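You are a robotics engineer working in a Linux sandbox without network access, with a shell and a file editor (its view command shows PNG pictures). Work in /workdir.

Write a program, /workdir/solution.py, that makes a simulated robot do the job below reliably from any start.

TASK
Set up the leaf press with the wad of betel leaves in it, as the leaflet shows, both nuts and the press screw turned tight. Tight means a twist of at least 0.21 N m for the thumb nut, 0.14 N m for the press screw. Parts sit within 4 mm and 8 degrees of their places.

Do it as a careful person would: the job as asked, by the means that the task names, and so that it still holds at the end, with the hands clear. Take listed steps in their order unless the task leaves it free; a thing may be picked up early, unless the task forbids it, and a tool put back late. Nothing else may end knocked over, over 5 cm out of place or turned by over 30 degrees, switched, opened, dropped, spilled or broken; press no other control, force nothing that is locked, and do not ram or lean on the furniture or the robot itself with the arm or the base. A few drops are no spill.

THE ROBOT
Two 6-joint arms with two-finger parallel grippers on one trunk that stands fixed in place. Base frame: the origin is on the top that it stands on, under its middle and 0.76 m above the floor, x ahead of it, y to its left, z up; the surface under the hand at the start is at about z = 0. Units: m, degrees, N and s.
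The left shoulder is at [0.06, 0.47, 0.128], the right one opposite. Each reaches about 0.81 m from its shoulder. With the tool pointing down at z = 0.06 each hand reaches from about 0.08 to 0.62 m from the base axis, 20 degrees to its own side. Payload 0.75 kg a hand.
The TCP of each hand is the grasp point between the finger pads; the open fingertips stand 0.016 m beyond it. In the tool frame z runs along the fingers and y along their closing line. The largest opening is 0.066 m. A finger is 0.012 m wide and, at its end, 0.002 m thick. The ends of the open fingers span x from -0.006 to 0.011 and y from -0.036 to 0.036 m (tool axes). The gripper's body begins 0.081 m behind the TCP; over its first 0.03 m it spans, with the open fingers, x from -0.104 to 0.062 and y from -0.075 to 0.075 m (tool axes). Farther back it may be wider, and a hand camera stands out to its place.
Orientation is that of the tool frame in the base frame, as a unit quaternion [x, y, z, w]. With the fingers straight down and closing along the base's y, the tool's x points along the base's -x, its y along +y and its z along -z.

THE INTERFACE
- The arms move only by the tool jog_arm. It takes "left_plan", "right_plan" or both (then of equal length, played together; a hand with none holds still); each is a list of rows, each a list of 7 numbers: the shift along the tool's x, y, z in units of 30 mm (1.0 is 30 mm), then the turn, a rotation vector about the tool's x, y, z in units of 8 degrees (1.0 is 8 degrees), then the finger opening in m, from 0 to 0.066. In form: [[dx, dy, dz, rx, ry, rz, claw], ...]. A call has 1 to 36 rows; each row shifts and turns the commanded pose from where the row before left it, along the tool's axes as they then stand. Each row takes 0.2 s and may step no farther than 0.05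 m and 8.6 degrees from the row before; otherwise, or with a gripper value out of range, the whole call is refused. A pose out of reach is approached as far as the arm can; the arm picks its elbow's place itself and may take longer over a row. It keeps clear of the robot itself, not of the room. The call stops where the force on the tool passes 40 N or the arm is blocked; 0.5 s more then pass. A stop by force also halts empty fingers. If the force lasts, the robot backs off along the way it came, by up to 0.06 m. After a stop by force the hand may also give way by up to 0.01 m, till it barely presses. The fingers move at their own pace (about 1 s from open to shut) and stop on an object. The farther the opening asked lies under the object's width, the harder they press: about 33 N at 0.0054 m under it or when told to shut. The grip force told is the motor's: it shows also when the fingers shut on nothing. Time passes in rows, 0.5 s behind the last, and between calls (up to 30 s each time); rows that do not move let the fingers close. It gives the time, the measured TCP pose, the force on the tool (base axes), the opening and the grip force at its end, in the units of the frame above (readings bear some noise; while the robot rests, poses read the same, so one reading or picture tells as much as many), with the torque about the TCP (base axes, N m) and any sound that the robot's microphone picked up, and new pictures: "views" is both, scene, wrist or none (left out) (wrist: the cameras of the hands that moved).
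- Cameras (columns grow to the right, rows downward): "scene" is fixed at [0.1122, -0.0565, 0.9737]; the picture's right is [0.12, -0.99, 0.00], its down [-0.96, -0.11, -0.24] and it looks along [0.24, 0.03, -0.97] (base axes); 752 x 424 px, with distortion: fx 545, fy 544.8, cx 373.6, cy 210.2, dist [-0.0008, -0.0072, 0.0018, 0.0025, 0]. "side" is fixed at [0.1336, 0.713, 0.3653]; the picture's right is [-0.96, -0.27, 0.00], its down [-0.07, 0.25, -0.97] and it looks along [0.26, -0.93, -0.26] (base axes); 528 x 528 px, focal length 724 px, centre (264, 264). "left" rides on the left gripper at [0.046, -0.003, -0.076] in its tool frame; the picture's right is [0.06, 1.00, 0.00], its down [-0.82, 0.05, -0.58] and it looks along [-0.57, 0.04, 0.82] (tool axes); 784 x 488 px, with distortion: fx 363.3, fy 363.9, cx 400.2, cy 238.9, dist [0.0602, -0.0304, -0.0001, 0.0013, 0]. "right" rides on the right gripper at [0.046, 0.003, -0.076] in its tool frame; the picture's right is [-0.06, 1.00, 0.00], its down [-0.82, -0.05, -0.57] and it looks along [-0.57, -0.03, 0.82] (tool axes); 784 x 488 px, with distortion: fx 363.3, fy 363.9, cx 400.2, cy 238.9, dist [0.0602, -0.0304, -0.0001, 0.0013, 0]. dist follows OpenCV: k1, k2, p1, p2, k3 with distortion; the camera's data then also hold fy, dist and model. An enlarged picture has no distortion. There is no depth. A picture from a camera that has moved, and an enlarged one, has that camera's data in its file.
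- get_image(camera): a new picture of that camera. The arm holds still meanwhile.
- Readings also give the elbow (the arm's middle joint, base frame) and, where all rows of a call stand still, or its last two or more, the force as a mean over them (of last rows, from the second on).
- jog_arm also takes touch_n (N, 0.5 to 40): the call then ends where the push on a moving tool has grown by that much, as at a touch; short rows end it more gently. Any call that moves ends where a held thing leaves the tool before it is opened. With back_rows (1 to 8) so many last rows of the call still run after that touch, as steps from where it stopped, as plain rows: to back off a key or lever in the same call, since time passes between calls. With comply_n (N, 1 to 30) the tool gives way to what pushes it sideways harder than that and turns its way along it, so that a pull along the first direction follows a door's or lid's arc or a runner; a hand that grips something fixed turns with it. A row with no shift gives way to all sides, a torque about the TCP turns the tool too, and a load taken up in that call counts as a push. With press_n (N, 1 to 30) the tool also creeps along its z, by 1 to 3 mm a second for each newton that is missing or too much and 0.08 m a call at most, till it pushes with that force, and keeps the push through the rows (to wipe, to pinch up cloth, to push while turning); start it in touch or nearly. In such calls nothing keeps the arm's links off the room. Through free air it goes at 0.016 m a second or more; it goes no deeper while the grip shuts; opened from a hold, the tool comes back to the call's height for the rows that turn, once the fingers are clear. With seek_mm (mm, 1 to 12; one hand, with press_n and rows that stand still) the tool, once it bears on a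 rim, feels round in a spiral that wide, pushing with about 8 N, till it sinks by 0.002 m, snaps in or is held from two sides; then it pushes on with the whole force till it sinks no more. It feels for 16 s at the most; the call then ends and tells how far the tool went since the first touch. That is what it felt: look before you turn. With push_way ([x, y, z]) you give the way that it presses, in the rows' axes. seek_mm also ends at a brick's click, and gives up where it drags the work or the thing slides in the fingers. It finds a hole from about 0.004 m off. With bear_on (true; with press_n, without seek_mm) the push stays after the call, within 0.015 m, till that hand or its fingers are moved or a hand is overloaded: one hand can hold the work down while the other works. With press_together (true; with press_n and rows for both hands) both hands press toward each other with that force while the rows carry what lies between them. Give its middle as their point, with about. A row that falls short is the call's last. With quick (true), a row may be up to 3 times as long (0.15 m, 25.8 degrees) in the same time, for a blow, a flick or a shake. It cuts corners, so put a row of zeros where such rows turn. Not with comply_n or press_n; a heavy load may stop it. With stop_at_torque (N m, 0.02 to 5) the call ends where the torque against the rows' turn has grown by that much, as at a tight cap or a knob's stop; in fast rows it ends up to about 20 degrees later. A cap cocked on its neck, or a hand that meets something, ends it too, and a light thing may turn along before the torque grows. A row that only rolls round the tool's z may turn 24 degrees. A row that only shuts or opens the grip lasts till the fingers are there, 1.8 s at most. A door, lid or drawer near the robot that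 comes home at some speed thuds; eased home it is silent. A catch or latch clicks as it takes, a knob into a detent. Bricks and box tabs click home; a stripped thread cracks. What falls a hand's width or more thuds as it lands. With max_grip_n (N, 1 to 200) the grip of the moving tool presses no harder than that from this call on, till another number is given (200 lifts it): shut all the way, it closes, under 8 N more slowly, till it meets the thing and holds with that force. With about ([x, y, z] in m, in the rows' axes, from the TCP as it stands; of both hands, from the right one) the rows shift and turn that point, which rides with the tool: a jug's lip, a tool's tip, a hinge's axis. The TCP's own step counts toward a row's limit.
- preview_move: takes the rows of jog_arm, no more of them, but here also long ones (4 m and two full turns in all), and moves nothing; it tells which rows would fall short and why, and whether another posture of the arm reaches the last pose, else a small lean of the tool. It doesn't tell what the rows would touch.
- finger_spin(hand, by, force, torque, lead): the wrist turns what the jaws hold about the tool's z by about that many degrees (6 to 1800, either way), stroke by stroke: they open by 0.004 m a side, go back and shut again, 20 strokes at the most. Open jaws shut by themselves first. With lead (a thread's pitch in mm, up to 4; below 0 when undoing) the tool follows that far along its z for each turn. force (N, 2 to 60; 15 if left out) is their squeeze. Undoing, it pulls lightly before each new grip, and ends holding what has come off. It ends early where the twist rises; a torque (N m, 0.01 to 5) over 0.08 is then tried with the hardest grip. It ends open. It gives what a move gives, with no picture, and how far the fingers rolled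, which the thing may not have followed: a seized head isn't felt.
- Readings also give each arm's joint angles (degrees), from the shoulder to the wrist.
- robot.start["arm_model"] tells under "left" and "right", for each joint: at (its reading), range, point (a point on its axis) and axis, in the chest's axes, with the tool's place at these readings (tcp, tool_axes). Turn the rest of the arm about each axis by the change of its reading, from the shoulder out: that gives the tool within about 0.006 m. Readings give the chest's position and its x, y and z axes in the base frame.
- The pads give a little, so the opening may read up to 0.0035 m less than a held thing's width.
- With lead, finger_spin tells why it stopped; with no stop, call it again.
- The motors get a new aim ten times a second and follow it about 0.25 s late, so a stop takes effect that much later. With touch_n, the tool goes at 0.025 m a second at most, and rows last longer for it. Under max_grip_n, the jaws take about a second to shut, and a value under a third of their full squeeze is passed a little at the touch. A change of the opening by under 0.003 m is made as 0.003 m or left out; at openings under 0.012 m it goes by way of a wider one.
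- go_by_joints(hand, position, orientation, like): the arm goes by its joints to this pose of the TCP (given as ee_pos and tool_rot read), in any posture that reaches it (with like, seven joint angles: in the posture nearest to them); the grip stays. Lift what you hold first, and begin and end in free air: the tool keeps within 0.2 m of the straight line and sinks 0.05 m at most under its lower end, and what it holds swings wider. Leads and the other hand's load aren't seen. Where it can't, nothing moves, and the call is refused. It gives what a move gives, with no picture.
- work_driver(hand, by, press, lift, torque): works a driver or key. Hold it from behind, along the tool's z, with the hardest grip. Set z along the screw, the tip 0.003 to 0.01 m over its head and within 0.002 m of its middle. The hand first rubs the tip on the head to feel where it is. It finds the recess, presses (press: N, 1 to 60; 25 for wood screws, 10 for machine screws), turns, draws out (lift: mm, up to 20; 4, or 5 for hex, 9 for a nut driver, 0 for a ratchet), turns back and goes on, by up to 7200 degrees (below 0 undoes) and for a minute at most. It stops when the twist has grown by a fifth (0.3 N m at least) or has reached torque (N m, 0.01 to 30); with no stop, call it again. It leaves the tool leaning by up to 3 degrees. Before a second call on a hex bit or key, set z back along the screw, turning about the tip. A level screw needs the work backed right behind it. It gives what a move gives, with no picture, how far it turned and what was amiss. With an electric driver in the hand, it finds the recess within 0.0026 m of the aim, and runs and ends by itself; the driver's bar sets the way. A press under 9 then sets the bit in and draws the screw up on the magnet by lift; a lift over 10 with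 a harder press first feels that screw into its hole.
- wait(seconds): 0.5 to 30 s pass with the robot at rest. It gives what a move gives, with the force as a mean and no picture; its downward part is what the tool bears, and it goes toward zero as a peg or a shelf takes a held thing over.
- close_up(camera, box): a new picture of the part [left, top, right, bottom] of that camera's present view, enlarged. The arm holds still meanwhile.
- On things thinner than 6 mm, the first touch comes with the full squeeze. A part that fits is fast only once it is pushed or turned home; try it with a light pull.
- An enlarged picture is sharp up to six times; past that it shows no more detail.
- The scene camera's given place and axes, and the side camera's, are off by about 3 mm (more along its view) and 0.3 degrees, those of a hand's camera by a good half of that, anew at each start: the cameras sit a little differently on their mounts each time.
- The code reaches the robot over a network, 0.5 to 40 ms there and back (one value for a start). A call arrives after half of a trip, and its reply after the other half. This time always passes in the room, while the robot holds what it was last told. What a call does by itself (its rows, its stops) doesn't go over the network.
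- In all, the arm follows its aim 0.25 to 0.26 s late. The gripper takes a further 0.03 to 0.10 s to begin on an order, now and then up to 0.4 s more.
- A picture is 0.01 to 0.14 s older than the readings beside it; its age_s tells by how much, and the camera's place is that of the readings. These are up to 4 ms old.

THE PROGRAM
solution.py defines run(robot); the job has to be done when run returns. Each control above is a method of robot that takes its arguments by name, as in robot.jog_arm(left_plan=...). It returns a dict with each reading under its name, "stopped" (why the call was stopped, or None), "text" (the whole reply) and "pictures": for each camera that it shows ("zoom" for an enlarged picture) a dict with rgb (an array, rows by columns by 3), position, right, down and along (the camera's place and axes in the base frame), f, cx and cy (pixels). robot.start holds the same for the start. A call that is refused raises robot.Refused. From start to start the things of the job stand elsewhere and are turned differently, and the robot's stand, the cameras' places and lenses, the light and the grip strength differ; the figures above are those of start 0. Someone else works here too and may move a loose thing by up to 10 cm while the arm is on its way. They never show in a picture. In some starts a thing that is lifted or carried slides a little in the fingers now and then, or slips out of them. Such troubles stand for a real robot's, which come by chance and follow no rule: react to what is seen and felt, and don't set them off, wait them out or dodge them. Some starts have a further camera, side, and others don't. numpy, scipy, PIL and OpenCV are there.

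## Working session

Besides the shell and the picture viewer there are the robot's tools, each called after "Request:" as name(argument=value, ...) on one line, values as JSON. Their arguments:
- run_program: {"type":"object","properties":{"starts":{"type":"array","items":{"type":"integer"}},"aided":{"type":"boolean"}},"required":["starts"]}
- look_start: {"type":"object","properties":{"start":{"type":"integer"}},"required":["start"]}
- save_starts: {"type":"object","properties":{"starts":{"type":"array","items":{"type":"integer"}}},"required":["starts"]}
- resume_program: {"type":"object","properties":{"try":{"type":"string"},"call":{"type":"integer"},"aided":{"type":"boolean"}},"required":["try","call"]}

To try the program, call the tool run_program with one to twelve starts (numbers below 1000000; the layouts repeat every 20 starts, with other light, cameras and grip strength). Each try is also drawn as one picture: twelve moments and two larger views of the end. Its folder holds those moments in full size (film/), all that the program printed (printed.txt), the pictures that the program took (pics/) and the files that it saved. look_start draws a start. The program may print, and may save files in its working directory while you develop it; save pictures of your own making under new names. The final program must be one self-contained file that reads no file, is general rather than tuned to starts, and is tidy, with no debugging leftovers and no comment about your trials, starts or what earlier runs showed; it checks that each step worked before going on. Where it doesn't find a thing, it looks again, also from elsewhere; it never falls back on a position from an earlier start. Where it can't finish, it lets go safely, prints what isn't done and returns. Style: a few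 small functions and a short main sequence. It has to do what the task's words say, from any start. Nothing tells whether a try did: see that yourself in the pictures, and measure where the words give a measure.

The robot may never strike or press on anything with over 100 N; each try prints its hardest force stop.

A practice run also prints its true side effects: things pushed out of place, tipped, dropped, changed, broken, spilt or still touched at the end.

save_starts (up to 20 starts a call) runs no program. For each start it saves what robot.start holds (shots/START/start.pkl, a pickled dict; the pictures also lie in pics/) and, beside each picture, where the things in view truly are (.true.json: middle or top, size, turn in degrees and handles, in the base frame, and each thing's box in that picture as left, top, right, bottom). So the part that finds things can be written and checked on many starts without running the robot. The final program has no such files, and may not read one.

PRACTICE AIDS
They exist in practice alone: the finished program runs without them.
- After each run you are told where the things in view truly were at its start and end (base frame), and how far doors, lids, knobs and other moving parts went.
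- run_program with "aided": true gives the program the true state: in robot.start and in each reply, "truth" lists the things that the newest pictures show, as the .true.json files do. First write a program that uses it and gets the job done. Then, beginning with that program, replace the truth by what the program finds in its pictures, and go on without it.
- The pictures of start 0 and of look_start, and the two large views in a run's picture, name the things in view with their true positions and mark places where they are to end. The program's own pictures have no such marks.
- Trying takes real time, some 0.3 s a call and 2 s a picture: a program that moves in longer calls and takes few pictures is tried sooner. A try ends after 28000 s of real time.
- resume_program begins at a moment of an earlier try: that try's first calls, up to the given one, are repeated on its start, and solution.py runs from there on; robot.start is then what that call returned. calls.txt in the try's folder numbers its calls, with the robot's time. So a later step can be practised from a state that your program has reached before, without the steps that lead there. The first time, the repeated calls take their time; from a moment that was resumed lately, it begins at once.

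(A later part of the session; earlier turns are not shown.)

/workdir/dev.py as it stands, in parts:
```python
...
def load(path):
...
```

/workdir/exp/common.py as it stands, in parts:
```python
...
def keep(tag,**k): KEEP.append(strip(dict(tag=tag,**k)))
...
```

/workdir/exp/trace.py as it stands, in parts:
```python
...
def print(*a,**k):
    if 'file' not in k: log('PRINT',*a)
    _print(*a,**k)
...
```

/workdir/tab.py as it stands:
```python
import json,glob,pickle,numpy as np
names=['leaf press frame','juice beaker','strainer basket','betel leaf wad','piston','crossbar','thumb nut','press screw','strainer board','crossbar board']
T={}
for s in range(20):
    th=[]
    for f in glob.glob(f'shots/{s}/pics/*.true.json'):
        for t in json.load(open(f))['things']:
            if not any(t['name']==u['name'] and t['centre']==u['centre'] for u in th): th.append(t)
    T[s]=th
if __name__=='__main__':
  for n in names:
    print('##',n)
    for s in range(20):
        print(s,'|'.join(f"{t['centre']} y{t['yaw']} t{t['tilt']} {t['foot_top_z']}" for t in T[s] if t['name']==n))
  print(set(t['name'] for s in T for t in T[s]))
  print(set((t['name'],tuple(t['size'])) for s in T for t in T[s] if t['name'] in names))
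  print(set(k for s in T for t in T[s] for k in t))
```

```bash
cd /workdir && cat src/i_bench.py src/j_job.py
```

```text
FOUND = {"blue board": 0.22, "teal board": 0.22, "frame": 0.22, "crossbar": 0.3, "basket": 0.28, "beaker": 0.25, "piston": 0.27,
         "wad": 0.2, "screw": 0.17, "nut": 0.36}
GRIPPED = np.array([0.002, 0.002, 0.0001, 0.02, 0.02, 0.03])
SLID = np.array([0.003, 0.001, 0.003, 0.03, 0.12, 0.03])


def anywhere(P):
    return np.ones(P.shape[:-1], bool)


class Bench:
    """The robot at its table, and what it knows of the things there. One arm is busy at a time; the other is parked."""

    def __init__(self, robot):
        self.robot, self.arms = robot, [Arm(robot, side) for side in ("left", "right")]
        self.boards = [Thing("blue board"), Thing("teal board")]
        self.frame = Thing("frame")
        self.parts = [Thing(kind) for kind in ("crossbar", "basket", "beaker", "piston", "wad", "screw", "nut", "nut")]
        self.sleeve = Place(pose(p=(0.075, 0, 0.010)), self.boards[1], rim=0.024)
        self.busy = self.scene = self.before = self.cloth = None

    def known(self, without=None):
        return [thing for thing in [*self.boards, self.frame, *self.parts] if thing.T is not None and thing is not without]

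    def room(self, without=None):
        return Room(self.known(without))

    def around(self, thing):
        """The shapes and poses of what may hide the thing."""
        others = [(other.shape, other.T) for other in self.known(thing) if other not in self.boards]
        return others + [(arm.held.shape, arm.tool @ arm.held.in_hand) for arm in self.arms if arm.held]

    def shift(self, thing, T):
        """Notes a new pose; what is seated goes along with the frame."""
        for part in self.parts:
            if part.seated and thing is self.frame:
                part.T = T @ inv(thing.T) @ part.T
        thing.T = T

    def begin(self):
        for arm in self.arms:
            arm.follow(joint_line([arm.q, arm.true.solve(arm.parking)]))
        self.survey()
        on_board = lambda P: np.any([(abs(apply(inv(board.T), P)[..., :2]) < (0.19, 0.082)).all(axis=-1) for board in self.boards], axis=0)
        for part in self.parts:
            part.T = self.search(part, self.scene, on_board, fallen=False)
        self.cloth = Cloth(self.scene, self.known())

    def survey(self):
        """Takes the scene camera's pictures with both arms parked, and finds the boards and the frame in them."""
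        self.use(None)
        for _ in range(3):
            whole = View(self.robot.get_image(camera="scene")["pictures"]["scene"], self.scene and self.scene[0].white)
            pieces = [close_up(self.robot, "scene", whole, np.array([x, y, 0]), 0.135) for x in (0.2, 0.42) for y in (-0.22, 0, 0.22)]
            self.before, self.scene = self.scene, [whole] + [view for view in pieces if view]
            poses = [find_board(board.kind, self.scene[1:]) for board in self.boards] + [self.search(self.frame, self.scene)]
            if all(T is not None for T in poses):
                break
        else:
            raise Trouble("the frame and the boards aren't to be seen")
        if self.frame.T is not None and poses[2][:3, 0] @ self.frame.T[:3, 0] < 0:
            poses[2] = spun(poses[2], np.pi)
        for thing, T in zip([*self.boards, self.frame], poses):
            self.shift(thing, T)

    def candidates(self, thing, views, where, before=None, fallen=True, count=4):
        """Groups of poses that the thing may have in these pictures from one eye, away from the other parts."""
        taken = [part.middle for part in self.parts if part.T is not None and thing not in (part, self.frame)] + thing.not_at
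        taken += [apply(self.sleeve.T, UP * self.sleeve.rim)] if thing.kind == "nut" else []
        eye = views[0].eye

        def allowed(P):
            rays, ok = unit(P - eye), where(P)
            for spot in taken:
                ok &= rays @ unit(spot - eye) < np.cos(0.016 / np.linalg.norm(spot - eye))
            return ok
        return guesses(thing.kind, views, allowed, count, before, fallen)

    def search(self, thing, views, where=anywhere, before=None, fallen=True):
        """The thing's likeliest pose in these pictures from one eye; None if nothing looks like it."""
        found = [(None, 0.8 * FOUND[thing.kind])]
        for tries in self.candidates(thing, views, where, before, fallen):
            sharp = [view for view in views[1:] if view.shows(tries[0][:3, 3], 30)][:1] or views[:1]
            found.append(best_fit(thing.kind, tries, sharp, self.around(thing)))
        return max(found, key=lambda result: result[1])[0]

    def use(self, arm):
        """Parks the other arm. An arm learns from high up where it truly is before it goes near anything."""
        if self.busy not in (None, arm):
            self.busy.travel(self.busy.parking, self.room())
        self.busy, views = arm, []
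        for x in (0.15, 0.3, 0.1, 0.4, 0.2) if arm else ():
            if not arm.placed:
                views += self.look_at(np.array([x, self.frame.T[1, 3], 0]), 0.4, views)
        if arm and not arm.placed:
            raise Trouble(f"the {arm.side} hand's camera finds no bearings")

    def look_at(self, point, distance, unlike=()):
        """The busy hand's picture of the point, in a list that is empty where it can't get one."""
        room = self.room()
        T = viewpoint(self.busy, room, point, distance, unlike)
        if T is None:
            return []
        self.busy.travel(T, room)
        return [self.busy.look(self.cloth)]

    def look_round(self, point, distance, count):
        """Pictures of the point from several sides, by the nearer hand if it can."""
        for arm in sorted(self.arms, key=lambda arm: abs(arm.told.shoulder[1] - point[1]) - 0.12 * (arm is self.busy)):
            self.use(arm)
            views = []
            for _ in range(count):
                views += self.look_at(point, distance, views)
            if views:
                return views
        return []

    def confirm(self, thing, views):
        """Fits a thing again where it was. False where these pictures should show it there and don't."""
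        fixed = thing.seated or thing not in self.parts
        T, score, sight = best_fit(thing.kind, [thing.T], views, self.around(thing), ON_TABLE if fixed else LOOSE)
        if score > FOUND[thing.kind] and sight > 0.3:
            self.shift(thing, T)
        return score > 0.7 * FOUND[thing.kind] or sight < 0.5

    def inspect(self, part):
        """Finds the part's exact pose near where it is thought to be, and checks on its neighbours. False if it isn't there."""
        spot = part.middle
        views = self.look_round(np.r_[spot[:2], part.points[:, 2].max()], 0.17, 2)
        near = lambda reach: lambda P: np.linalg.norm(P[..., :2] - spot[:2], axis=-1) < reach
        groups = [[part.T]] + [tries for view in views for tries in self.candidates(part, [view], near(0.05), count=1)]
        T, score, _ = max((best_fit(part.kind, tries, views, self.around(part)) for tries in groups), key=lambda result: result[1])
        part.T, part.views, part.not_at = (T, views, []) if score > FOUND[part.kind] else (None, [], part.not_at + [spot])
        for thing in self.known(part):
            if not thing.seated and np.linalg.norm(thing.middle - spot) < 0.17 and not self.confirm(thing, views):
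                if thing not in self.parts:
                    raise Trouble(f"the {thing.kind} has moved")
                thing.T = None
        for other in self.parts:
            if other.T is None and other is not part:
                other.T = self.search(other, views[-1:], near(0.12))
        return part.T is not None

    def find(self, part):
        """Makes sure of the part's pose. Where it isn't, it is searched by the scene camera and then by the hands' cameras."""
        if part.T is not None and self.inspect(part):
            return
        self.survey()
        for other in self.parts:
            if other.T is None:
                other.T = self.search(other, self.scene, before=self.before)
        spots = [np.array([x, y, 0]) for y in (-0.28, -0.1, 0.1, 0.28) for x in (0.15, 0.3, 0.45)]
        for spot in [None] * 3 + spots:
            if part.T is None:
                views = self.scene if spot is None else self.look_round(spot, 0.28, 1)
                part.T = self.search(part, views) if views else None
            if part.T is not None and self.inspect(part):
                return
        part.not_at = []
        raise Trouble(f"the {part.kind} isn't to be found")

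    def check_hand(self, carried=True):
        """A picture of the busy hand, by which the part's pose in its fingers is fitted anew.
        One picture tells little of the depth, so that is kept unless the part shows to have slid."""
        arm, part = self.busy, self.busy.held
        view = arm.look(self.cloth)
        own = copy.copy(view)
        own.T = arm.eye
        turns = (0,) if part.kind == "wad" else (0, 0.2, -0.2)
        tries = [nudge(part.in_hand, np.array([0, 0, z, 0, a, 0])) for z in (0, 0.004) for a in turns]
        T, score, _ = best_fit(part.kind, tries, [own], spread=SLID)
        seen = [unit(apply(place, part.shape.middle) - own.eye) for place in (T, part.in_hand)]
        if not carried or (np.linalg.norm(seen[0] - seen[1]) < 0.012 and np.linalg.norm(gap(T, part.in_hand)[3:]) < 0.06):
            T, score, _ = best_fit(part.kind, [part.in_hand], [own], spread=GRIPPED)
        if score > 0.5 * FOUND[part.kind]:
            part.in_hand = T
        return view
def pick(bench, arm, part, grasp):
    width, opening, force, _ = GRIPS[part.kind]
    bench.use(arm)
    spin, was = best_spin(arm, grasp, bench.room(part), part)[1], part.middle
    goal = lambda: spun(part.T, spin) @ grasp.T
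    arm.claw = opening
    arm.travel(arm.toward(goal(), backed(goal(), 0.04)), bench.room())
    view, others = arm.look(bench.cloth), bench.around(part)
    T, score, _ = best_fit(part.kind, [part.T], [view], others)
    if score < 0.7 * FOUND[part.kind] or np.linalg.norm(apply(T, part.shape.middle) - was) > 0.005:
        raise Trouble(f"the {part.kind} isn't where it was")
    part.T = refit(part.kind, part.T, part.views + [view], LOOSE, (0.0008, 0.0004, 0.0003), others)[0]
    arm.go(backed(goal(), 0.02))
    if arm.ease(goal(), way=goal()[:3, 2], within=0.0012) > 0.003:
        raise Trouble(f"the fingers don't get round the {part.kind}")
    arm.relax()
    arm.fingers(0, force)
    if abs(arm.width - width) > 0.006:
        raise Trouble(f"the fingers missed the {part.kind}")
    arm.held, part.in_hand, part.T = part, inv(arm.tool) @ part.T, None
    bench.check_hand(carried=False)
    arm.go(lifted(arm.tool, 0.05))


def lower(bench, arm, place):
    """Brings the held part over the place, lines it up by the hand's pictures and lowers it till it bears."""
    part = arm.held
    spin = best_spin(arm, Grasp(part.kind, inv(part.in_hand)), bench.room(), part, place)[1]
    goal = lambda height: lifted(spun(place.T, spin), place.over + height) @ inv(part.in_hand)
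    down = lambda height, **how: arm.ease(goal(height), point=part.in_hand[:3, 3], **how)
    arm.travel(arm.toward(goal(place.rim), goal(place.rim + 0.025)), bench.room())
    for height in (0.006, 0.003):
        view = bench.check_hand()
        if place is part.seat and not Grasp(part.kind, inv(part.in_hand)).ends_job():
            raise Trouble(f"the {part.kind} has slid in the fingers")
        for host in dict.fromkeys([bench.frame] * (place is part.seat) + [place.host] * bool(place.host)):
            if not bench.confirm(host, [view]):
                raise Trouble(f"the {host.kind} has moved")
        if height > 0.005:
            arm.go(goal(place.rim + 0.011))
        down(place.rim + height, within=0.0007 if place.host else 0.003)
    if part.kind == "wad" and place.over:
        down(0, within=0.0015)
        return
    blocked = lambda height, steer: down(height, steer=steer) + height > max(0.0025, 0.55 * place.rim)
    if place.rim > 0.007:
        down(place.rim - 0.004)
    if blocked(-0.004, 0.2) and place.host:
        arm.seek()
        if blocked(-0.004, 0):
            raise Trouble(f"the {part.kind} doesn't go in")


def let_go(arm):
    part, T = arm.held, arm.tool @ arm.held.in_hand
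    arm.relax()
    arm.held, part.T = None, T
    arm.fingers(arm.width + (0.006 if part.kind == "wad" else 0.01))
    arm.go(backed(arm.tool, 0.035))


def tighten(bench, arm):
    """Turns the held nut or screw down its thread till it is tight."""
    part = arm.held
    pitch, torque = THREADS[part.kind]
    for _ in range(5):
        reply = arm.take(bench.robot.finger_spin(hand=arm.side, by=1200, force=20, torque=torque, lead=pitch))
        arm.aim = arm.read
        arm.look(bench.cloth)
        if reply["stopped"] and _ > 1:
            break


def sits(bench, part, views):
    """Whether these pictures show the part in its seat."""
    seat = spun(part.seat.T, 0)
    T, score, _ = best_fit(part.kind, [seat], views, bench.around(part))
    off = gap(T, seat)
    return score > 0.7 * FOUND[part.kind] and np.linalg.norm(off[:3]) < 0.004 and np.linalg.norm(off[3:5]) < 0.12


def move(bench, part):
    """One move of the part toward its seat."""
    stops = [bench.sleeve] * (part.kind == "screw")
    if not (bench.busy and bench.busy.held):
        bench.find(part)
        if np.linalg.norm(part.T[:3, 3] - part.seat.T[:3, 3]) < 0.006 and part.kind not in THREADS and sits(bench, part, part.views):
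            part.T, part.seated = part.seat.T, True
            return
        arm, grasp, _ = route(bench.arms, bench.room(part), part, stops)
        pick(bench, arm, part, grasp)
    arm, _, place = route(bench.arms, bench.room(), part, stops)
    lower(bench, arm, place)
    if place is part.seat and part.kind in THREADS:
        tighten(bench, arm)
    let_go(arm)
    part.T = place.T
    if place is part.seat:
        part.seated = sits(bench, part, [arm.look(bench.cloth)])


def back_off(bench):
    """Gets the busy hand clear of whatever it is at, with empty fingers opened."""
    arm = bench.busy
    if arm:
        arm.relax()
        if not arm.held:
            arm.fingers(max(arm.claw, arm.width + 0.01))
        arm.go(lifted(arm.tool, 0.05) if arm.held else backed(arm.tool, 0.05))


def mount(bench, part):
    for _ in range(12):
        try:
            move(bench, part)
        except Trouble as trouble:
            print(f"Trying again: {trouble}.")
            back_off(bench)
            if "has moved" in str(trouble):
                bench.survey()
        if part.seated:
            return
    raise Trouble(f"the {part.kind} can't be brought to its seat")


def steps(bench):
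    """The parts in the leaflet's order, each with its seat."""
    crossbar, basket, beaker, piston, wad, screw, nut, other_nut = bench.parts
    seats = [(beaker, bench.frame, 0, 0.016, 0.005, 0), (basket, beaker, 0, 0.0225, 0.03, 0), (wad, basket, 0, 0.002, 0.012, 0.037),
             (piston, basket, 0, 0.0197, 0.029, 0), (crossbar, bench.frame, 0, 0.117, 0.026, 0),
             (nut, bench.frame, -0.062, 0.128, 0.009, 0.006), (other_nut, bench.frame, 0.062, 0.128, 0.009, 0.006),
             (screw, crossbar, 0, -0.010, 0.006, 0.018)]
    for part, host, x, z, rim, over in seats:
        part.seat = Place(pose(p=(x, 0, z)), host, rim, over)
    return [part for part, *_ in seats]


def run(robot):
    bench = Bench(robot)
    parts = steps(bench)
    try:
        bench.begin()
        for part in parts:
            mount(bench, part)
        bench.use(None)
    except Trouble as trouble:
        print(f"Stopped: {trouble}. Not done: " + ", ".join(part.kind for part in parts if not part.seated))
```

```bash
cd /workdir && cat exp/trace.py exp/xbase.py exp/x1.py; python3 tab.py | head -60
```

```text
import pickle,time,sys,os,traceback
LOG=open('log.txt','w'); KEEP=[]; S=dict(calls=0,truth=[],bench=None,part=None,ease=None,t0=time.process_time())
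np.set_printoptions(suppress=True,precision=1,linewidth=200,floatmode='fixed',sign=' ')
NAMES={'leaf press frame':'frame','juice beaker':'beaker','strainer basket':'basket','betel leaf wad':'wad','piston':'piston','crossbar':'crossbar','thumb nut':'nut','press screw':'screw','strainer board':'blue board','crossbar board':'teal board'}
def log(*a): print(f"{S['calls']:3d}",*a,file=LOG,flush=True)
def v3(v): return '['+' '.join(f'{x:.1f}' for x in v)+']'
def fmt(T): return 'None' if T is None else f"{v3(T[:3,3]*1000)} t{np.degrees(np.arccos(np.clip(T[2,2],-1,1))):.0f} y{np.degrees(np.arctan2(T[1,0],T[0,0])):.0f}"
def fg(d): return v3(d[:3]*1000)+v3(np.degrees(d[3:]))
def truths(*only): return '; '.join(f"{NAMES[t['name']]} {[round(v*1000) for v in t['centre']]} y{t['yaw']:.0f} t{t.get('tilt',0):.0f}" for t in S['truth'] if NAMES.get(t['name']) in only)
class Proxy:
    def __init__(s,r): s.r=r; s.start=r.start; s.Refused=r.Refused
    def __getattr__(s,name):
        def call(**k):
            r=getattr(s.r,name)(**k); S['calls']+=1
            if r.get('truth') and r.get('pictures'): S['truth']=r['truth']
            extra={a:b for a,b in r.items() if b and a not in('text','pictures','truth','clock') and not a.startswith(('left_','right_','chest')) and 'joints allow' not in a}
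            if name=='finger_spin' and not S.get('spun'): S['spun']=1; log(r['text'][-700:])
            if extra: log('   !',name,{a:b for a,b in k.items() if 'plan' not in a},extra)
            return r
        return call
def wrap(owner,name,after=None,before=None):
    f=owner[name] if isinstance(owner,dict) else getattr(owner,name)
    def g(*a,**k):
        caller=sys._getframe(1).f_code.co_name
        if caller=='<genexpr>': caller=sys._getframe(2).f_code.co_name
        m=before(*a,**k) if before else None
        r=f(*a,**k)
        if after: after(r,m,caller,*a,**k)
        return r
    if isinstance(owner,dict): owner[name]=g
    else: setattr(owner,name,g)
G=globals()
def after_look(v,b,c,arm,cloth):
    B=S['bench']; log('  look',arm.side[0],c,'learnt' if S.get('learnt') else 'NOT learnt',fg(gap(arm.tool,b)),'|',truths(S['part'].kind if S['part'] else '',*(['frame'] if c in('move','tighten') else [])))
    KEEP.append(dict(call=S['calls'],side=arm.side,T=v.T,white=v.white,eye=arm.eye,width=arm.width,things=[(t.kind,t.T) for t in B.known()],held=arm.held and (arm.held.kind,arm.held.in_hand),truth=S['truth']))
wrap(Arm,'look',after_look,lambda arm,c:arm.tool)
wrap(Arm,'learn',lambda r,*a:S.update(learnt=r))
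FITS=[]
def after_fit(r,m,c,kind,tries,views,*a,**k):
    if c in('search','inspect'): FITS.append((r[1],fmt(r[0]))); return
    if c=='confirm' and (r[1]>.25 and np.linalg.norm(gap(r[0],tries[0])[:3])<.001 or r[2]<.3): return
    if c=='check_hand' and len(tries)>1 and np.linalg.norm(gap(r[0],tries[0])[:3])<.0015 and r[1]>.3: return
    log('   fit',c,kind,f'{r[1]:.2f}/{r[2]:.2f}',fg(gap(r[0],tries[0])),'loose'*(len(tries)>1))
def fits():
    best=sorted(FITS,reverse=True); FITS.clear(); return ' '.join(f'{s:.2f}' for s,_ in best[:4])+(' best '+best[0][1] if best else '')
wrap(Bench,'search',lambda r,m,c,B,t,*a,**k:(log('   search',c,t.kind,fits(),'-> None'*(r is None)),FITS.extend(m)),lambda *a,**k:(FITS[:],FITS.clear())[0])
wrap(G,'best_fit',after_fit)
def lean(T): return f"lean {np.degrees(np.arctan2(-T[0,2]*0+np.hypot(T[0,2],T[1,2]),-T[2,2])):.0f} h{apply(T,UP*TIPS)[2]*1000:.0f}"
wrap(G,'route',lambda r,m,c,arms,room,th,stops:log(' route',th.kind,r[0].side,lean(r[1].T),'SEAT' if r[2] is th.seat else 'sleeve' if r[2].host else 'stand '+fmt(r[2].T),f'{time.process_time()-m:.1f}s'),lambda *a:time.process_time())
def ease_before(arm,goal,way=-UP,point=(0,0,.02),**k): S['ease']=(goal,point,way,[]); return S['calls']
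def ease_after(r,m,c,arm,goal,way=-UP,point=(0,0,.02),**k):
    steps=S['ease'][3]; S['ease']=None
    log('  ease',f'left {r*1000:.1f}',fg(gap(goal@pose(p=point),arm.tool@pose(p=point))),' '.join(steps))
wrap(Arm,'ease',ease_after,ease_before)
def play_after(r,m,c,arm,rows,**k):
    if S['ease']:
        goal,point,way,steps=S['ease']; d=gap(goal@pose(p=point),arm.tool@pose(p=point))[:3]; l=d@way
        steps.append(f'{l*1000:.1f}/{np.linalg.norm(d-l*way)*1000:.1f}/{arm.force[2]:.0f}')
wrap(Arm,'play',play_after)
wrap(Arm,'travel',lambda r,m,c,arm,goal,room:log('  travel',arm.side[0],c,v3(goal[:3,3]*1000),f'tilt {np.degrees(np.arccos(-goal[2,2])):.0f} miss',fg(gap(goal,arm.tool))))
wrap(Arm,'fingers',lambda r,m,c,arm,o,f=None:log('  fingers',c,f'{o*1000:.0f} -> {arm.width*1000:.1f}',arm.reply[arm.side+'_finger_force'],fg(gap(arm.tool,m))),lambda arm,*a:arm.tool)
wrap(Arm,'seek',lambda r,m,c,arm:log('  seek moved',fg(gap(arm.tool,m))),lambda arm:arm.tool)
wrap(Bench,'inspect',lambda r,m,c,B,p:log(' inspect',p.kind,fits(),'lost:',[q.kind for q in B.parts if q.T is None]))
wrap(Bench,'survey',lambda r,m,c,B:log(' survey',c,truths(*NAMES.values())))
wrap(G,'sits',lambda r,m,c,B,p,v:log(' sits',p.kind,r))
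class Pick(pickle.Pickler):
    def persistent_id(s,o):
        if isinstance(o,Proxy): return 'robot'
        if isinstance(o,type) and G.get(o.__name__) is o and o.__name__!='Rotation': return 'class:'+o.__name__
        if isinstance(o,Shape): return 'shape:'+[k for k,v in SHAPES.items() if v is o][0]
        if isinstance(o,Cloth) and not getattr(s,'all',0): return 'cloth'
        if isinstance(o,View): o.slopes=o.greens=None
def thaw(path,robot,cloth=None):
    class Un(pickle.Unpickler):
        def persistent_load(s,i): return robot if i=='robot' else cloth if i=='cloth' else G[i[6:]] if i.startswith('class') else SHAPES[i[6:]]
    return Un(open(path,'rb')).load()
def checkpoint(B):
    if not os.path.exists('cloth.pkl'):
        p=Pick(open('cloth.pkl','wb')); p.all=1; p.dump((B.cloth,B.scene))
    C=copy.copy(B); C.scene=C.before=None
    for a in B.arms: a.reply=None
    for t in B.parts:
        if t.seated: t.views=[]
    Pick(open(f"ck{S['calls']}.pkl",'wb')).dump(C)
def mount_before(B,p):
    S['part']=p; checkpoint(B); log('=== MOUNT',p.kind,f"cpu {time.process_time()-S['t0']:.0f}s")
wrap(G,'mount',None,mount_before)
_print=print
def print(*a,**k):
    if 'file' not in k: log('PRINT',*a)
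    _print(*a,**k)
RESUME=None
_run=run; _init=Bench.__init__; _begin=Bench.begin; _steps=steps
def run(robot):
    robot=Proxy(robot)
    def init(B,r):
        S['bench']=B
        if not RESUME: return _init(B,r)
        cloth,scene=thaw(f'/workdir/runs/{RESUME[0]}/cloth.pkl',r)
        B.__dict__.update(thaw(f'/workdir/runs/{RESUME[0]}/ck{RESUME[1]}.pkl',r,cloth).__dict__); B.scene=scene; S['calls']=RESUME[1]
        Bench.begin=lambda B:None
        G['steps']=lambda B:[p for p in _steps(B) if not p.seated]
    Bench.__init__=init
    try: _run(robot)
    except Exception:
        log(traceback.format_exc()); raise
    finally: pickle.dump(KEEP,open('keep.pkl','wb')); log('END',f"cpu {time.process_time()-S['t0']:.0f}s")
def setup(robot,folder,ck,side,kind=None):
    robot=Proxy(robot)
    cloth,scene=thaw(f'/workdir/runs/{folder}/cloth.pkl',robot)
    B=thaw(f'/workdir/runs/{folder}/ck{ck}.pkl',robot,cloth); B.scene=scene; S['bench']=B
    arm=B.busy=B.arms[side=='right']; arm.take(robot.start); arm.aim=arm.told.forward(arm.q+arm.lead); arm.claw=0
    S['part']=[p for p in B.parts if p.kind==kind][0]
    return robot,B,arm
def state(arm,tag=''):
    r=arm.reply; log(tag,f"t{r['clock']:.1f}",'tool',v3(arm.tool[:3,3]*1000),'J6',round(np.degrees(arm.q[5])),'F',v3(arm.force),'Mz',r[arm.side+'_moment'][2],'w',arm.width,'g',r[arm.side+'_finger_force'])
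def spin(arm,**k):
    r=arm.take(arm.robot.finger_spin(hand=arm.side,**k)); arm.aim=arm.read; state(arm,'spun'); arm.look(S['bench'].cloth)
def roll(arm,to,step=24,**k):
    a=to-np.degrees(arm.told.solve(arm.aim)[5]); n=int(abs(a)/step)+1
    rows=[[0,0,0,0,0,a/n/8,arm.claw]]*n
    arm.aim=spun(arm.aim,np.radians(a))
    r=arm.take(arm.robot.jog_arm(right_plan=[[float(v) for v in x] for x in rows],**k))
    if r['stopped']: arm.aim=arm.read
    return r['stopped']
def run(robot):
    S['spun']=1
    robot,B,arm=setup(robot,'019_start21',275,'right','nut')
    state(arm,'start'); arm.look(B.cloth)
    arm.play(arm.rows_to(nudge(arm.aim,np.array([-.001,-.002,.003,0,0,0])))); state(arm,'relaxed')
    for i in range(8):
        arm.fingers(.036); roll(arm,-150); state(arm,'back')
        arm.fingers(0,20); state(arm,'shut')
        s=roll(arm,150,stop_at_torque=.12); state(arm,'turned')
        arm.look(B.cloth); log(truths('frame','crossbar'))
        if s and i>1: break
    for t in (.2,.3):
        arm.fingers(.036); roll(arm,-60); arm.fingers(0,200); state(arm,'shut')
        s=roll(arm,0,3,stop_at_torque=t); state(arm,'final'); arm.look(B.cloth); log(truths('frame','crossbar'))
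## leaf press frame
0 [0.325, -0.035, 0.072] y-57.0 t0 [0.0, 0.143]
1 [0.248, 0.055, 0.072] y-96.0 t0 [0.0, 0.143]
2 [0.342, -0.062, 0.072] y-102.0 t0 [0.0, 0.143]
3 [0.301, -0.004, 0.072] y-87.0 t0 [0.0, 0.143]
4 [0.265, -0.039, 0.072] y-61.0 t0 [0.0, 0.143]
5 [0.287, 0.01, 0.072] y-64.0 t0 [0.0, 0.143]
6 [0.299, 0.063, 0.072] y-82.0 t0 [0.0, 0.143]
7 [0.29, -0.015, 0.072] y-73.0 t0 [0.0, 0.143]
8 [0.29, 0.0, 0.072] y-76.0 t0 [0.0, 0.143]
9 [0.259, -0.1, 0.072] y-106.0 t0 [0.0, 0.143]
10 [0.355, 0.048, 0.072] y-113.0 t0 [0.0, 0.143]
11 [0.35, 0.033, 0.072] y-88.0 t0 [0.0, 0.143]
12 [0.325, 0.062, 0.072] y-89.0 t0 [0.0, 0.143]
13 [0.277, -0.048, 0.072] y-97.0 t0 [0.0, 0.143]
14 [0.277, 0.015, 0.072] y-95.0 t0 [0.0, 0.143]
15 [0.289, 0.022, 0.072] y-99.0 t0 [0.0, 0.143]
16 [0.301, -0.105, 0.072] y-99.0 t0 [0.0, 0.143]
17 [0.296, -0.051, 0.072] y-112.0 t0 [0.0, 0.143]
18 [0.248, 0.052, 0.072] y-85.0 t0 [0.0, 0.143]
19 [0.25, -0.059, 0.072] y80.0 t0 [0.0, 0.143]
## juice beaker
0 [0.239, 0.132, 0.034] y110.0 t0 [0.008, 0.06]
1 [0.17, 0.271, 0.034] y-171.0 t0 [0.008, 0.06]
2 [0.246, 0.085, 0.032] y153.0 t14 [-0.003, 0.066]
3 [0.169, 0.159, 0.034] y-13.0 t0 [0.008, 0.06]
4 [0.173, 0.106, 0.034] y91.0 t0 [0.008, 0.06]
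5 [0.132, 0.206, 0.032] y-82.0 t14 [-0.001, 0.065]
6 [0.187, 0.247, 0.034] y-89.0 t0 [0.008, 0.06]
7 [0.13, 0.216, 0.031] y-50.0 t13 [-0.003, 0.066]
8 [0.133, 0.204, 0.032] y126.0 t14 [-0.003, 0.067]
9 [0.152, 0.082, 0.034] y126.0 t0 [0.008, 0.06]
10 [0.18, 0.293, 0.031] y-166.0 t13 [-0.002, 0.065]
11 [0.213, 0.254, 0.034] y-66.0 t0 [0.008, 0.06]
12 [0.24, 0.25, 0.034] y-90.0 t0 [0.008, 0.06]
13 [0.131, 0.13, 0.031] y-77.0 t13 [-0.002, 0.065]
14 [0.151, 0.132, 0.031] y27.0 t12 [-0.003, 0.065]
15 [0.177, 0.182, 0.034] y-139.0 t0 [0.008, 0.06]
16 [0.232, 0.09, 0.034] y-41.0 t0 [0.008, 0.06]
17 [0.189, 0.117, 0.034] y93.0 t0 [0.008, 0.06]
18 [0.167, 0.209, 0.034] y96.0 t0 [0.008, 0.06]
19 [0.249, 0.131, 0.034] y-86.0 t0 [0.008, 0.06]
## strainer basket
0 [0.321, 0.15, 0.033] y-89.0 t0 [0.008, 0.057]
1 [0.265, 0.208, 0.033] y-23.0 t0 [0.008, 0.057]
2 [0.33, 0.15, 0.033] y-90.0 t0 [0.008, 0.057]
3 [0.29, 0.196, 0.033] y-89.0 t0 [0.008, 0.057]
4 [0.258, 0.142, 0.033] y53.0 t0 [0.008, 0.057]
5 [0.28, 0.2, 0.033] y-90.0 t0 [0.008, 0.057]
6 [0.348, 0.233, 0.033] y-22.0 t0 [0.008, 0.057]
7 [0.248, 0.196, 0.033] y-30.0 t0 [0.008, 0.057]
8 [0.245, 0.164, 0.033] y103.0 t0 [0.008, 0.057]
9 [0.272, 0.035, 0.031] y6.0 t20 [-0.004, 0.065]
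10 [0.33, 0.25, 0.033] y-90.0 t0 [0.008, 0.057]
11 [0.33, 0.25, 0.033] y-90.0 t0 [0.008, 0.057]
12 [0.342, 0.212, 0.033] y83.0 t0 [0.008, 0.057]
13 [0.25, 0.151, 0.033] y-5.0 t0 [0.008, 0.057]
14 [0.253, 0.195, 0.033] y-114.0 t0 [0.008, 0.057]
15 [0.278, 0.21, 0.033] y-102.0 t0 [0.008, 0.057]
16 [0.335, 0.036, 0.03] y83.0 t18 [-0.004, 0.064]Exception ignored on flushing sys.stdout:
BrokenPipeError: [Errno 32] Broken pipe
```

View /workdir/start0/pics/000_scene.png

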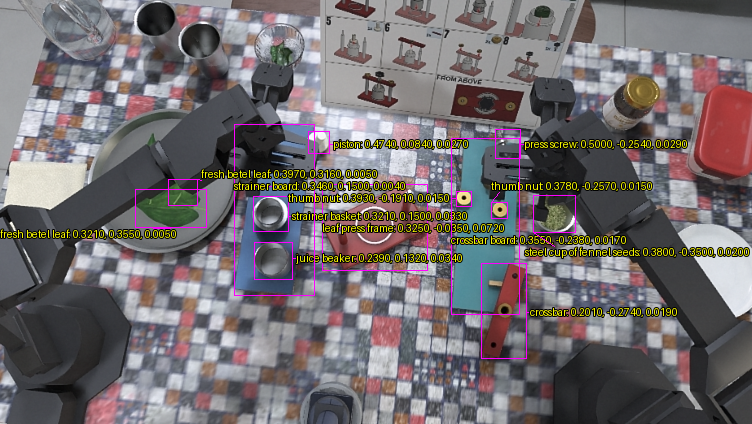

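View /workdir/start0/pics/000_side.png

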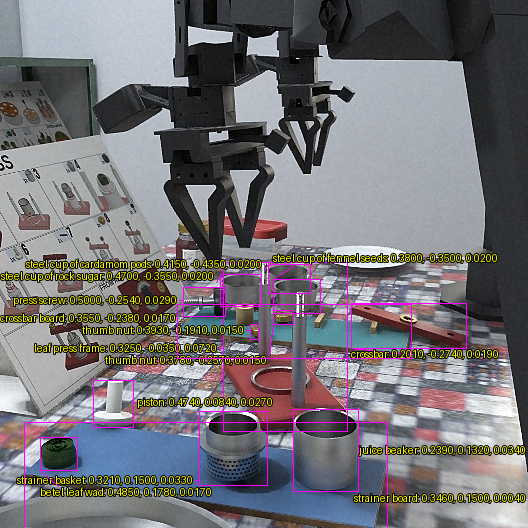

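```bash
cd /workdir && python3 tab.py | sed -n '60,400p' | awk '/^##/{k=$0} k!~/leaflet|board/{print}' | sed 's/\[[-0-9.]*, [-0-9.]*\]$//' | paste -sd' ' | sed 's/ ##/\n##/g' | cut -c1-1500; ls runs; ls runs/021_start21; ./lg 021_start21 | tail -40
```

```text
16 [0.335, 0.036, 0.03] y83.0 t18  17 [0.296, 0.136, 0.033] y-89.0 t0  18 [0.258, 0.244, 0.033] y-66.0 t0  19 [0.343, 0.096, 0.033] y-29.0 t0 
## betel leaf wad 0 [0.485, 0.178, 0.017] y10.0 t0  1 [0.355, 0.25, 0.017] y-90.0 t0  2 [0.498, 0.185, 0.017] y174.0 t0  3 [0.381, 0.227, 0.017] y-175.0 t0  4 [0.35, 0.109, 0.017] y-96.0 t0  5 [0.211, 0.195, 0.017] y-138.0 t0  6 [0.435, 0.19, 0.014] y-74.0 t23  7 [0.355, 0.2, 0.017] y-90.0 t0  8 [0.355, 0.2, 0.017] y-90.0 t0  9 [0.352, 0.069, 0.017] y24.0 t0  10 [0.405, 0.25, 0.017] y-90.0 t0  11 [0.403, 0.227, 0.017] y67.0 t0  12 [0.425, 0.278, 0.017] y87.0 t0  13 [0.348, 0.178, 0.017] y11.0 t0  14 [0.355, 0.149, 0.017] y-11.0 t0  15 [0.351, 0.171, 0.017] y139.0 t0  16 [0.409, 0.074, 0.017] y31.0 t0  17 [0.364, 0.12, 0.017] y173.0 t0  18 [0.341, 0.202, 0.017] y-117.0 t0  19 [0.428, 0.126, 0.017] y-14.0 t0 
## piston 0 [0.474, 0.084, 0.027] y63.0 t16  1 [0.44, 0.214, 0.03] y-7.0 t0  2 [0.499, 0.125, 0.03] y-124.0 t0  3 [0.421, 0.168, 0.03] y-72.0 t0  4 [0.418, 0.175, 0.03] y8.0 t0  5 [0.44, 0.164, 0.03] y-1.0 t0  6 [0.26, 0.235, 0.03] y-140.0 t0  7 [0.447, 0.135, 0.027] y-108.0 t19  8 [0.432, 0.161, 0.03] y83.0 t0  9 [0.418, 0.083, 0.03] y-115.0 t0  10 [0.473, 0.209, 0.03] y-86.0 t0  11 [0.472, 0.281, 0.03] y-90.0 t0  12 [0.505, 0.238, 0.03] y-75.0 t0  13 [0.435, 0.084, 0.027] y-151.0 t18  14 [0.425, 0.2, 0.03] y-90.0 t0  15 [0.456, 0.173, 0.03] y-176.0 t0  16 [0.354, 0.125, 0.03] y179.0 t0  17 [0.44, 0.138, 0.03] y-89.0 t0  18 [0.448, 0.243, 0.03] y119.0 t0  19 [0.483, 0.146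, 0.03] y-86.0 t0 
## crossbar 0 [0.201, -0.274, 0.019] y168.0 t9  1 [0.248, -0.137, 0.015] y95.0 t0  2 [0.285, -0.266, 0.025] y0.0 t0  3 [0.235, -0.216, 0.025] y0.0 t0  4 [0.199, -0.301, 0.015] y179.0 t39  5 [0.236, -0.205, 0.025] y-5.0 t0  6 [0.207, -0.148, 0.025] y-1.0 t0  7 [0.192, -0.25, 0.02] y24.0 t37  8 [0.427, -0.144, 0.015] y-79.0 t0  9 [0.183, -0.353, 0.013] y170.0 t12  10 [0.289, -0.169, 0.025] y-1.0 t0  11 [0.242, -0.158, 0.021] y78.0 t28  12 [0.249, -0.135, 0.021] y-86.0 t27  13 [0.204, -0.263, 0.025] y-2.0 t0  14 [0.235, -0.216, 0.025] y0.0 t0  15 [0.25, -0.18, 0.015] y-90.0 t0  16 [0.205, -0.331, 0.019] y-10.0 t9  17 [0.197, -0.296, 0.016] y0.0 t51  18 [0.228, -0.169, 0.025] y3.0 t0  19 [0.281, -0.261, 0.025] y-1.0 t0 
## thumb nut 0 [0.378, -0.257, 0.015] y36.0 t0 [0.008, 0.022]|[0.393, -0.191, 0.015] y-28.0 t0  1 [0.346, -0.171, 0.015] y7.0 t0 [0.008, 0.022]|[0.401, -0.073, 0.01] y-13.0 t42  2 [0.186, -0.206, 0.008] y6.0 t11 [-0.001, 0.018]|[0.236, -0.186, 0.015] y-56.0 t0  3 [0.263, -0.126, 0.008] y175.0 t11 [-0.001, 0.018]|[0.437, -0.183, 0.015] y-162.0 t0  4 [0.136, -0.2, 0.008] y75.0 t11 [-0.002, 0.018]|[0.303, -0.227, 0.015] y-19.0 t0  5 [0.196, -0.143, 0.015] y-95.0 t0 [0.008, 0.022]|[0.312, -0.139, 0.015] y158.0 t0  6 [0.131, -0.102, 0.01] y-30.0 t42 [-0.007, 0.028]|[0.324, -0.081, 0.015] y161.0 t0  7 [0.168, -0.149, 0.015] y-171.0 t0 [0.008, 0.022]|[0.307, -0.156, 0.015] y2.0 t0  8 [0.363, -0.228, 0.015] y-89.0 t0 [0.008, 0.022]|[0.232, -0.146, 0.015] y-179.0 t0  9 [0.324, -0.309, 0.015] y-173.0 t0 [0.008, 0.022]|[0.248, -0.237, 0.015] y24.0 t0  10 [0.262, -0.113, 0.015] y-177.0 t0 [0.008, 0.022]|[0.35, -0.109, 0.015] y22.0 t0  11 [0.35, -0.098, 0.015] y-117.0 t0 [0.008, 0.022]|[0.301, -0.101, 0.015] y-94.0 t0  12 [0.361, -0.074, 0.012] y-151.0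 t47 [-0.008, 0.031]|[0.426, -0.172, 0.015] y-98.0 t0  13 [0.182, -0.175, 0.011] y161.0 t50 [-0.007, 0.03]|[0.393, -0.264, 0.015] y-130.0 t0  14 [0.317, -0.126, 0.008] y41.0 t10 [-0.002, 0.019]|[0.24, -0.166, 0.015] y-62.0 t0  15 [0.323, -0.223, 0.015] y64.0 t0 [0.008, 0.022]|[0.31, -0.138, 0.015] y17.0 t0  16 [0.267, -0.252, 0.015] y-15.0 t0 [0.008, 0.022]|[0.511, -0.248, 0.015] y-162.0 t0  17 [0.154, -0.176, 0.008] y-31.0 t11 [-0.002, 0.01
## press screw 0 [0.5, -0.254, 0.029] y112.0 t90  1 [0.318, -0.087, 0.02] y-78.0 t85  2 [0.481, -0.183, 0.029] y23.0 t90  3 [0.351, -0.145, 0.029] y126.0 t90  4 [0.389, -0.273, 0.029] y-103.0 t90  5 [0.427, -0.166, 0.029] y20.0 t90  6 [0.445, -0.088, 0.029] y165.0 t90  7 [0.443, -0.218, 0.029] y78.0 t90  8 [0.31, -0.143, 0.029] y178.0 t90  9 [0.422, -0.29, 0.029] y-73.0 t90  10 [0.409, -0.107, 0.029] y-128.0 t90  11 [0.464, -0.144, 0.029] y-29.0 t90  12 [0.461, -0.094, 0.029] y-130.0 t90  13 [0.312, -0.201, 0.029] y88.0 t90  14 [0.434, -0.195, 0.029] y157.0 t90  15 [0.381, -0.213, 0.029] y140.0 t90  16 [0.404, -0.19, 0.031] y43.0 t180  17 [0.34, -0.196, 0.029] y103.0 t90  18 [0.246, -0.07, 0.018] y146.0 t81  19 [0.398, -0.217, 0.029] y141.0 t90 
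002_start3
003_start0
003_start8
004_start0
005_start0
006_start20
006_start21
006_start22
006_start23
006_start24
006_start25
006_start26
006_start27
006_start28
006_start29
007_start23
008_start23
009_start23
010_start3
011_start3
012_start3
013_start23
014_start23
015_start23
016_start23
016_start24
016_start25
017_start25
018_start21
018_start24
018_start25
019_start21
020_start21
021_start21
calls.txt
film
film.png
log.txt
pics
printed.txt
solution.py
 25 shut t468.1 tool [233.0 -4.5 147.0] J6 -150 F [1.0 2.9 0.6] Mz -0.04 w 0.0269 g 17.5
 26 turned t472.8 tool [234.8 -7.9 146.6] J6 149 F [-0.4 -3.5 0.3] Mz 0.12 w 0.0254 g 17.7
 27   look r run learnt [0.1 -0.0 -0.1][-0.0 -0.0 -0.0] | nut [241, -10, 136] y31 t0; nut [401, -73, 10] y-13 t42
 27 frame [253, 51, 72] y-101 t0; crossbar [253, 51, 124] y-101 t0
 28   fingers run 36 -> 36.3 0.1 [-0.4 0.1 0.0][0.0 0.0 -0.0]
 29 back t478.2 tool [234.7 -4.1 147.0] J6 -149 F [2.2 4.9 0.8] Mz -0.08 w 0.0363 g 0.1
 30   fingers run 0 -> 26.5 18.7 [-0.1 0.0 -0.7][0.1 -0.1 0.8]
 30 shut t479.9 tool [234.6 -4.1 146.4] J6 -150 F [4.6 11.3 4.0] Mz 0.09 w 0.0265 g 18.7
 31 turned t483.2 tool [233.7 -2.9 146.0] J6 150 F [-0.8 -1.7 0.8] Mz 0.12 w 0.0261 g 17.5
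 32   look r run learnt [-0.0 0.1 0.1][0.0 -0.0 -0.0] | nut [241, -10, 135] y88 t0; nut [401, -73, 10] y-13 t42
 32 frame [253, 51, 72] y-101 t0; crossbar [253, 51, 124] y-101 t0
 33   fingers run 36 -> 36.3 0.1 [0.3 -1.0 0.2][-0.2 -0.1 -0.3]
 34 back t488.2 tool [233.6 -4.6 146.9] J6 -149 F [-0.6 -3.1 -2.1] Mz -0.09 w 0.0363 g 0.0
 35   fingers run 0 -> 26.9 18.5 [-0.3 -0.2 0.1][-0.2 0.1 0.5]
 35 shut t490.1 tool [233.3 -4.8 147.0] J6 -150 F [-1.6 -4.2 -0.6] Mz 0.0 w 0.0269 g 18.5
 36 turned t494.9 tool [234.2 -4.4 146.5] J6 149 F [0.8 -1.4 -0.1] Mz 0.09 w 0.0269 g 17.6
 37   look r run learnt [-0.1 -0.1 -0.0][-0.0 0.0 0.0] | nut [241, -10, 134] y151 t0; nut [401, -73, 10] y-13 t42
 37 frame [253, 51, 72] y-101 t0; crossbar [253, 51, 124] y-101 t0
 38   fingers run 36 -> 35.9 0.1 [0.4 0.9 -0.0][0.3 -0.0 -0.7]
 39 back t499.8 tool [233.8 -4.3 146.8] J6 -149 F [0.6 1.0 -0.4] Mz -0.05 w 0.0359 g 0.1
 40   fingers run 0 -> 25.4 19.0 [0.3 -0.1 0.1][-0.1 -0.0 0.5]
 40 shut t501.5 tool [234.1 -4.4 146.9] J6 -150 F [1.8 3.3 0.6] Mz -0.14 w 0.0254 g 19.0
 41    ! jog_arm {'stop_at_torque': 0.12} {'stopped': 'stopped in row 7 (right hand): the torque grew by the amount asked; the commanded pose is now the measured one', 'stopped in row 7 (right hand)': 'the torque grew by the amoun
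 41 turned t504.7 tool [232.9 -4.5 146.6] J6 -23 F [-1.2 -0.5 1.0] Mz -0.35 w 0.0254 g 19.6
 42   look r run learnt [0.9 0.1 0.2][-0.0 -0.3 -0.3] | nut [241, -10, 134] y22 t0; nut [401, -73, 10] y-13 t42
 42 frame [253, 51, 72] y-101 t0; crossbar [253, 51, 124] y-101 t0
 43   fingers run 36 -> 36.3 0.0 [0.5 1.0 -0.0][0.3 -0.0 0.5]
 45   fingers run 0 -> 25.4 33.5 [0.2 -0.2 -0.0][-0.2 -0.1 0.3]
 45 shut t509.0 tool [234.3 -4.4 146.8] J6 -60 F [-1.7 -4.5 -0.2] Mz 0.03 w 0.0254 g 33.5
 46    ! jog_arm {'stop_at_torque': 0.2} {'stopped': 'stopped in row 3 (right hand): the torque grew by the amount asked; the commanded pose is now the measured one', 'stopped in row 3 (right hand)': 'the torque grew by the amount
 46 final t510.0 tool [234.3 -4.3 146.8] J6 -60 F [1.8 4.5 4.3] Mz -0.06 w 0.0254 g 33.0
 47   look r run learnt [-0.3 0.1 -0.1][0.0 -0.2 0.2] | nut [241, -10, 134] y19 t0; nut [401, -73, 10] y-13 t42
 47 frame [253, 51, 72] y-101 t0; crossbar [253, 51, 124] y-102 t0
 48   fingers run 36 -> 36.3 0.0 [0.5 -0.2 -0.2][-0.0 -0.4 0.2]
 50   fingers run 0 -> 25.4 33.6 [0.1 -0.1 -0.0][-0.0 -0.0 0.0]
 50 shut t514.1 tool [234.1 -4.6 146.6] J6 -60 F [0.9 1.6 0.9] Mz 0.08 w 0.0254 g 33.6
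 51    ! jog_arm {'stop_at_torque': 0.3} {'stopped': 'stopped in row 3 (right hand): the torque grew by the amount asked; the commanded pose is now the measured one', 'stopped in row 3 (right hand)': 'the torque grew by the amount
 51 final t515.1 tool [234.1 -4.4 146.6] J6 -59 F [1.4 3.6 3.4] Mz -0.16 w 0.025 g 33.0
 52   look r run learnt [-0.2 0.0 -0.1][-0.0 -0.0 0.0] | nut [241, -10, 134] y18 t0; nut [401, -73, 10] y-13 t42
 52 frame [253, 51, 72] y-101 t0; crossbar [253, 51, 124] y-102 t0
```

```bash
cd /workdir && cat runs/021_start21/printed.txt | tail -20; tail -5 runs/021_start21/calls.txt; ls runs/021_start21/pics | tail -5; python3 - <<'E'
import pickle
K=pickle.load(open('runs/018_start21/keep.pkl','rb'))
for t in K[-1]['truth']: print(t)
E
```

```text
371 511.8 s jog_arm
372 512.6 s jog_arm
373 514.1 s jog_arm
374 515.1 s jog_arm
375 515.1 s get_image
407_right.png
412_right.json
412_right.png
418_right.json
418_right.png
{'name': 'leaf press frame', 'centre': [0.248, 0.055, 0.072], 'size': [0.17, 0.096, 0.143], 'yaw': -96.0, 'tilt': 0, 'foot_top_z': [0.0, 0.143]}
{'name': 'juice beaker', 'centre': [0.248, 0.056, 0.042], 'size': [0.058, 0.058, 0.052], 'yaw': -124.0, 'tilt': 0, 'foot_top_z': [0.016, 0.068]}
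{'name': 'strainer basket', 'centre': [0.248, 0.056, 0.063], 'size': [0.062, 0.062, 0.049], 'yaw': -24.0, 'tilt': 0, 'foot_top_z': [0.038, 0.087]}
{'name': 'betel leaf wad', 'centre': [0.248, 0.056, 0.051], 'size': [0.034, 0.033, 0.018], 'yaw': -118.0, 'tilt': 0, 'foot_top_z': [0.042, 0.06]}
{'name': 'piston', 'centre': [0.249, 0.056, 0.082], 'size': [0.041, 0.041, 0.044], 'yaw': -28.0, 'tilt': 0, 'foot_top_z': [0.06, 0.105]}
{'name': 'crossbar', 'centre': [0.248, 0.056, 0.124], 'size': [0.16, 0.03, 0.014], 'yaw': -97.0, 'tilt': 0, 'foot_top_z': [0.117, 0.131]}
{'name': 'thumb nut', 'centre': [0.241, -0.007, 0.141], 'size': [0.028, 0.028, 0.014], 'yaw': 104.0, 'tilt': 0, 'foot_top_z': [0.134, 0.148]}
{'name': 'thumb nut', 'centre': [0.401, -0.073, 0.01], 'size': [0.028, 0.028, 0.014], 'yaw': -13.0, 'tilt': 42, 'foot_top_z': [-0.007, 0.028]}
{'name': 'press screw', 'centre': [0.318, -0.087, 0.02], 'size': [0.042, 0.042, 0.062], 'yaw': -79.0, 'tilt': 85, 'foot_top_z': [-0.004, 0.043]}
{'name': 'crossbar board', 'centre': [0.304, -0.132, 0.017], 'size': [0.105, 0.32, 0.034], 'yaw': -91.0, 'tilt': 0, 'foot_top_z': [0.0, 0.034]}
{'name': 'steel cup of fennel seeds', 'centre': [0.33, -0.25, 0.02], 'size': [0.074, 0.072, 0.04], 'yaw': -90.0, 'tilt': 0, 'foot_top_z': [0.0, 0.04]}
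{'name': 'fresh betel leaf', 'centre': [0.271, 0.455, 0.005], 'corners': [[0.31, 0.416, 0.004], [0.275, 0.52, 0.004], [0.242, 0.465, 0.005], [0.271, 0.375, 0.004]], 'top_z': 0.006, 'own_corners': [[0.247, 0.398, 0.004], [0.305, 0.404, 0.005], [0.275, 0.52, 0.004], [0.271, 0.52, 0.004]], 'lies_open': 1.0}
{'name': 'steel cup of rock sugar', 'centre': [0.42, -0.255, 0.02], 'size': [0.074, 0.072, 0.04], 'yaw': -90.0, 'tilt': 0, 'foot_top_z': [0.0, 0.04]}
{'name': 'steel thali', 'centre': [0.32, 0.46, 0.012], 'size': [0.278, 0.271, 0.023], 'yaw': -90.0, 'tilt': 0, 'foot_top_z': [0.0, 0.023]}
{'name': 'fresh betel leaf', 'centre': [0.349, 0.494, 0.005], 'corners': [[0.411, 0.504, 0.004], [0.345, 0.529, 0.004], [0.272, 0.482, 0.005], [0.317, 0.449, 0.006]], 'top_z': 0.006, 'own_corners': [[0.291, 0.511, 0.004], [0.306, 0.452, 0.006], [0.362, 0.462, 0.005], [0.345, 0.529, 0.004]], 'lies_open': 1.0}
{'name': 'steel cup of cardamom pods', 'centre': [0.365, -0.335, 0.02], 'size': [0.074, 0.072, 0.04], 'yaw': -90.0, 'tilt': 0, 'foot_top_z': [0.0, 0.04]}
```

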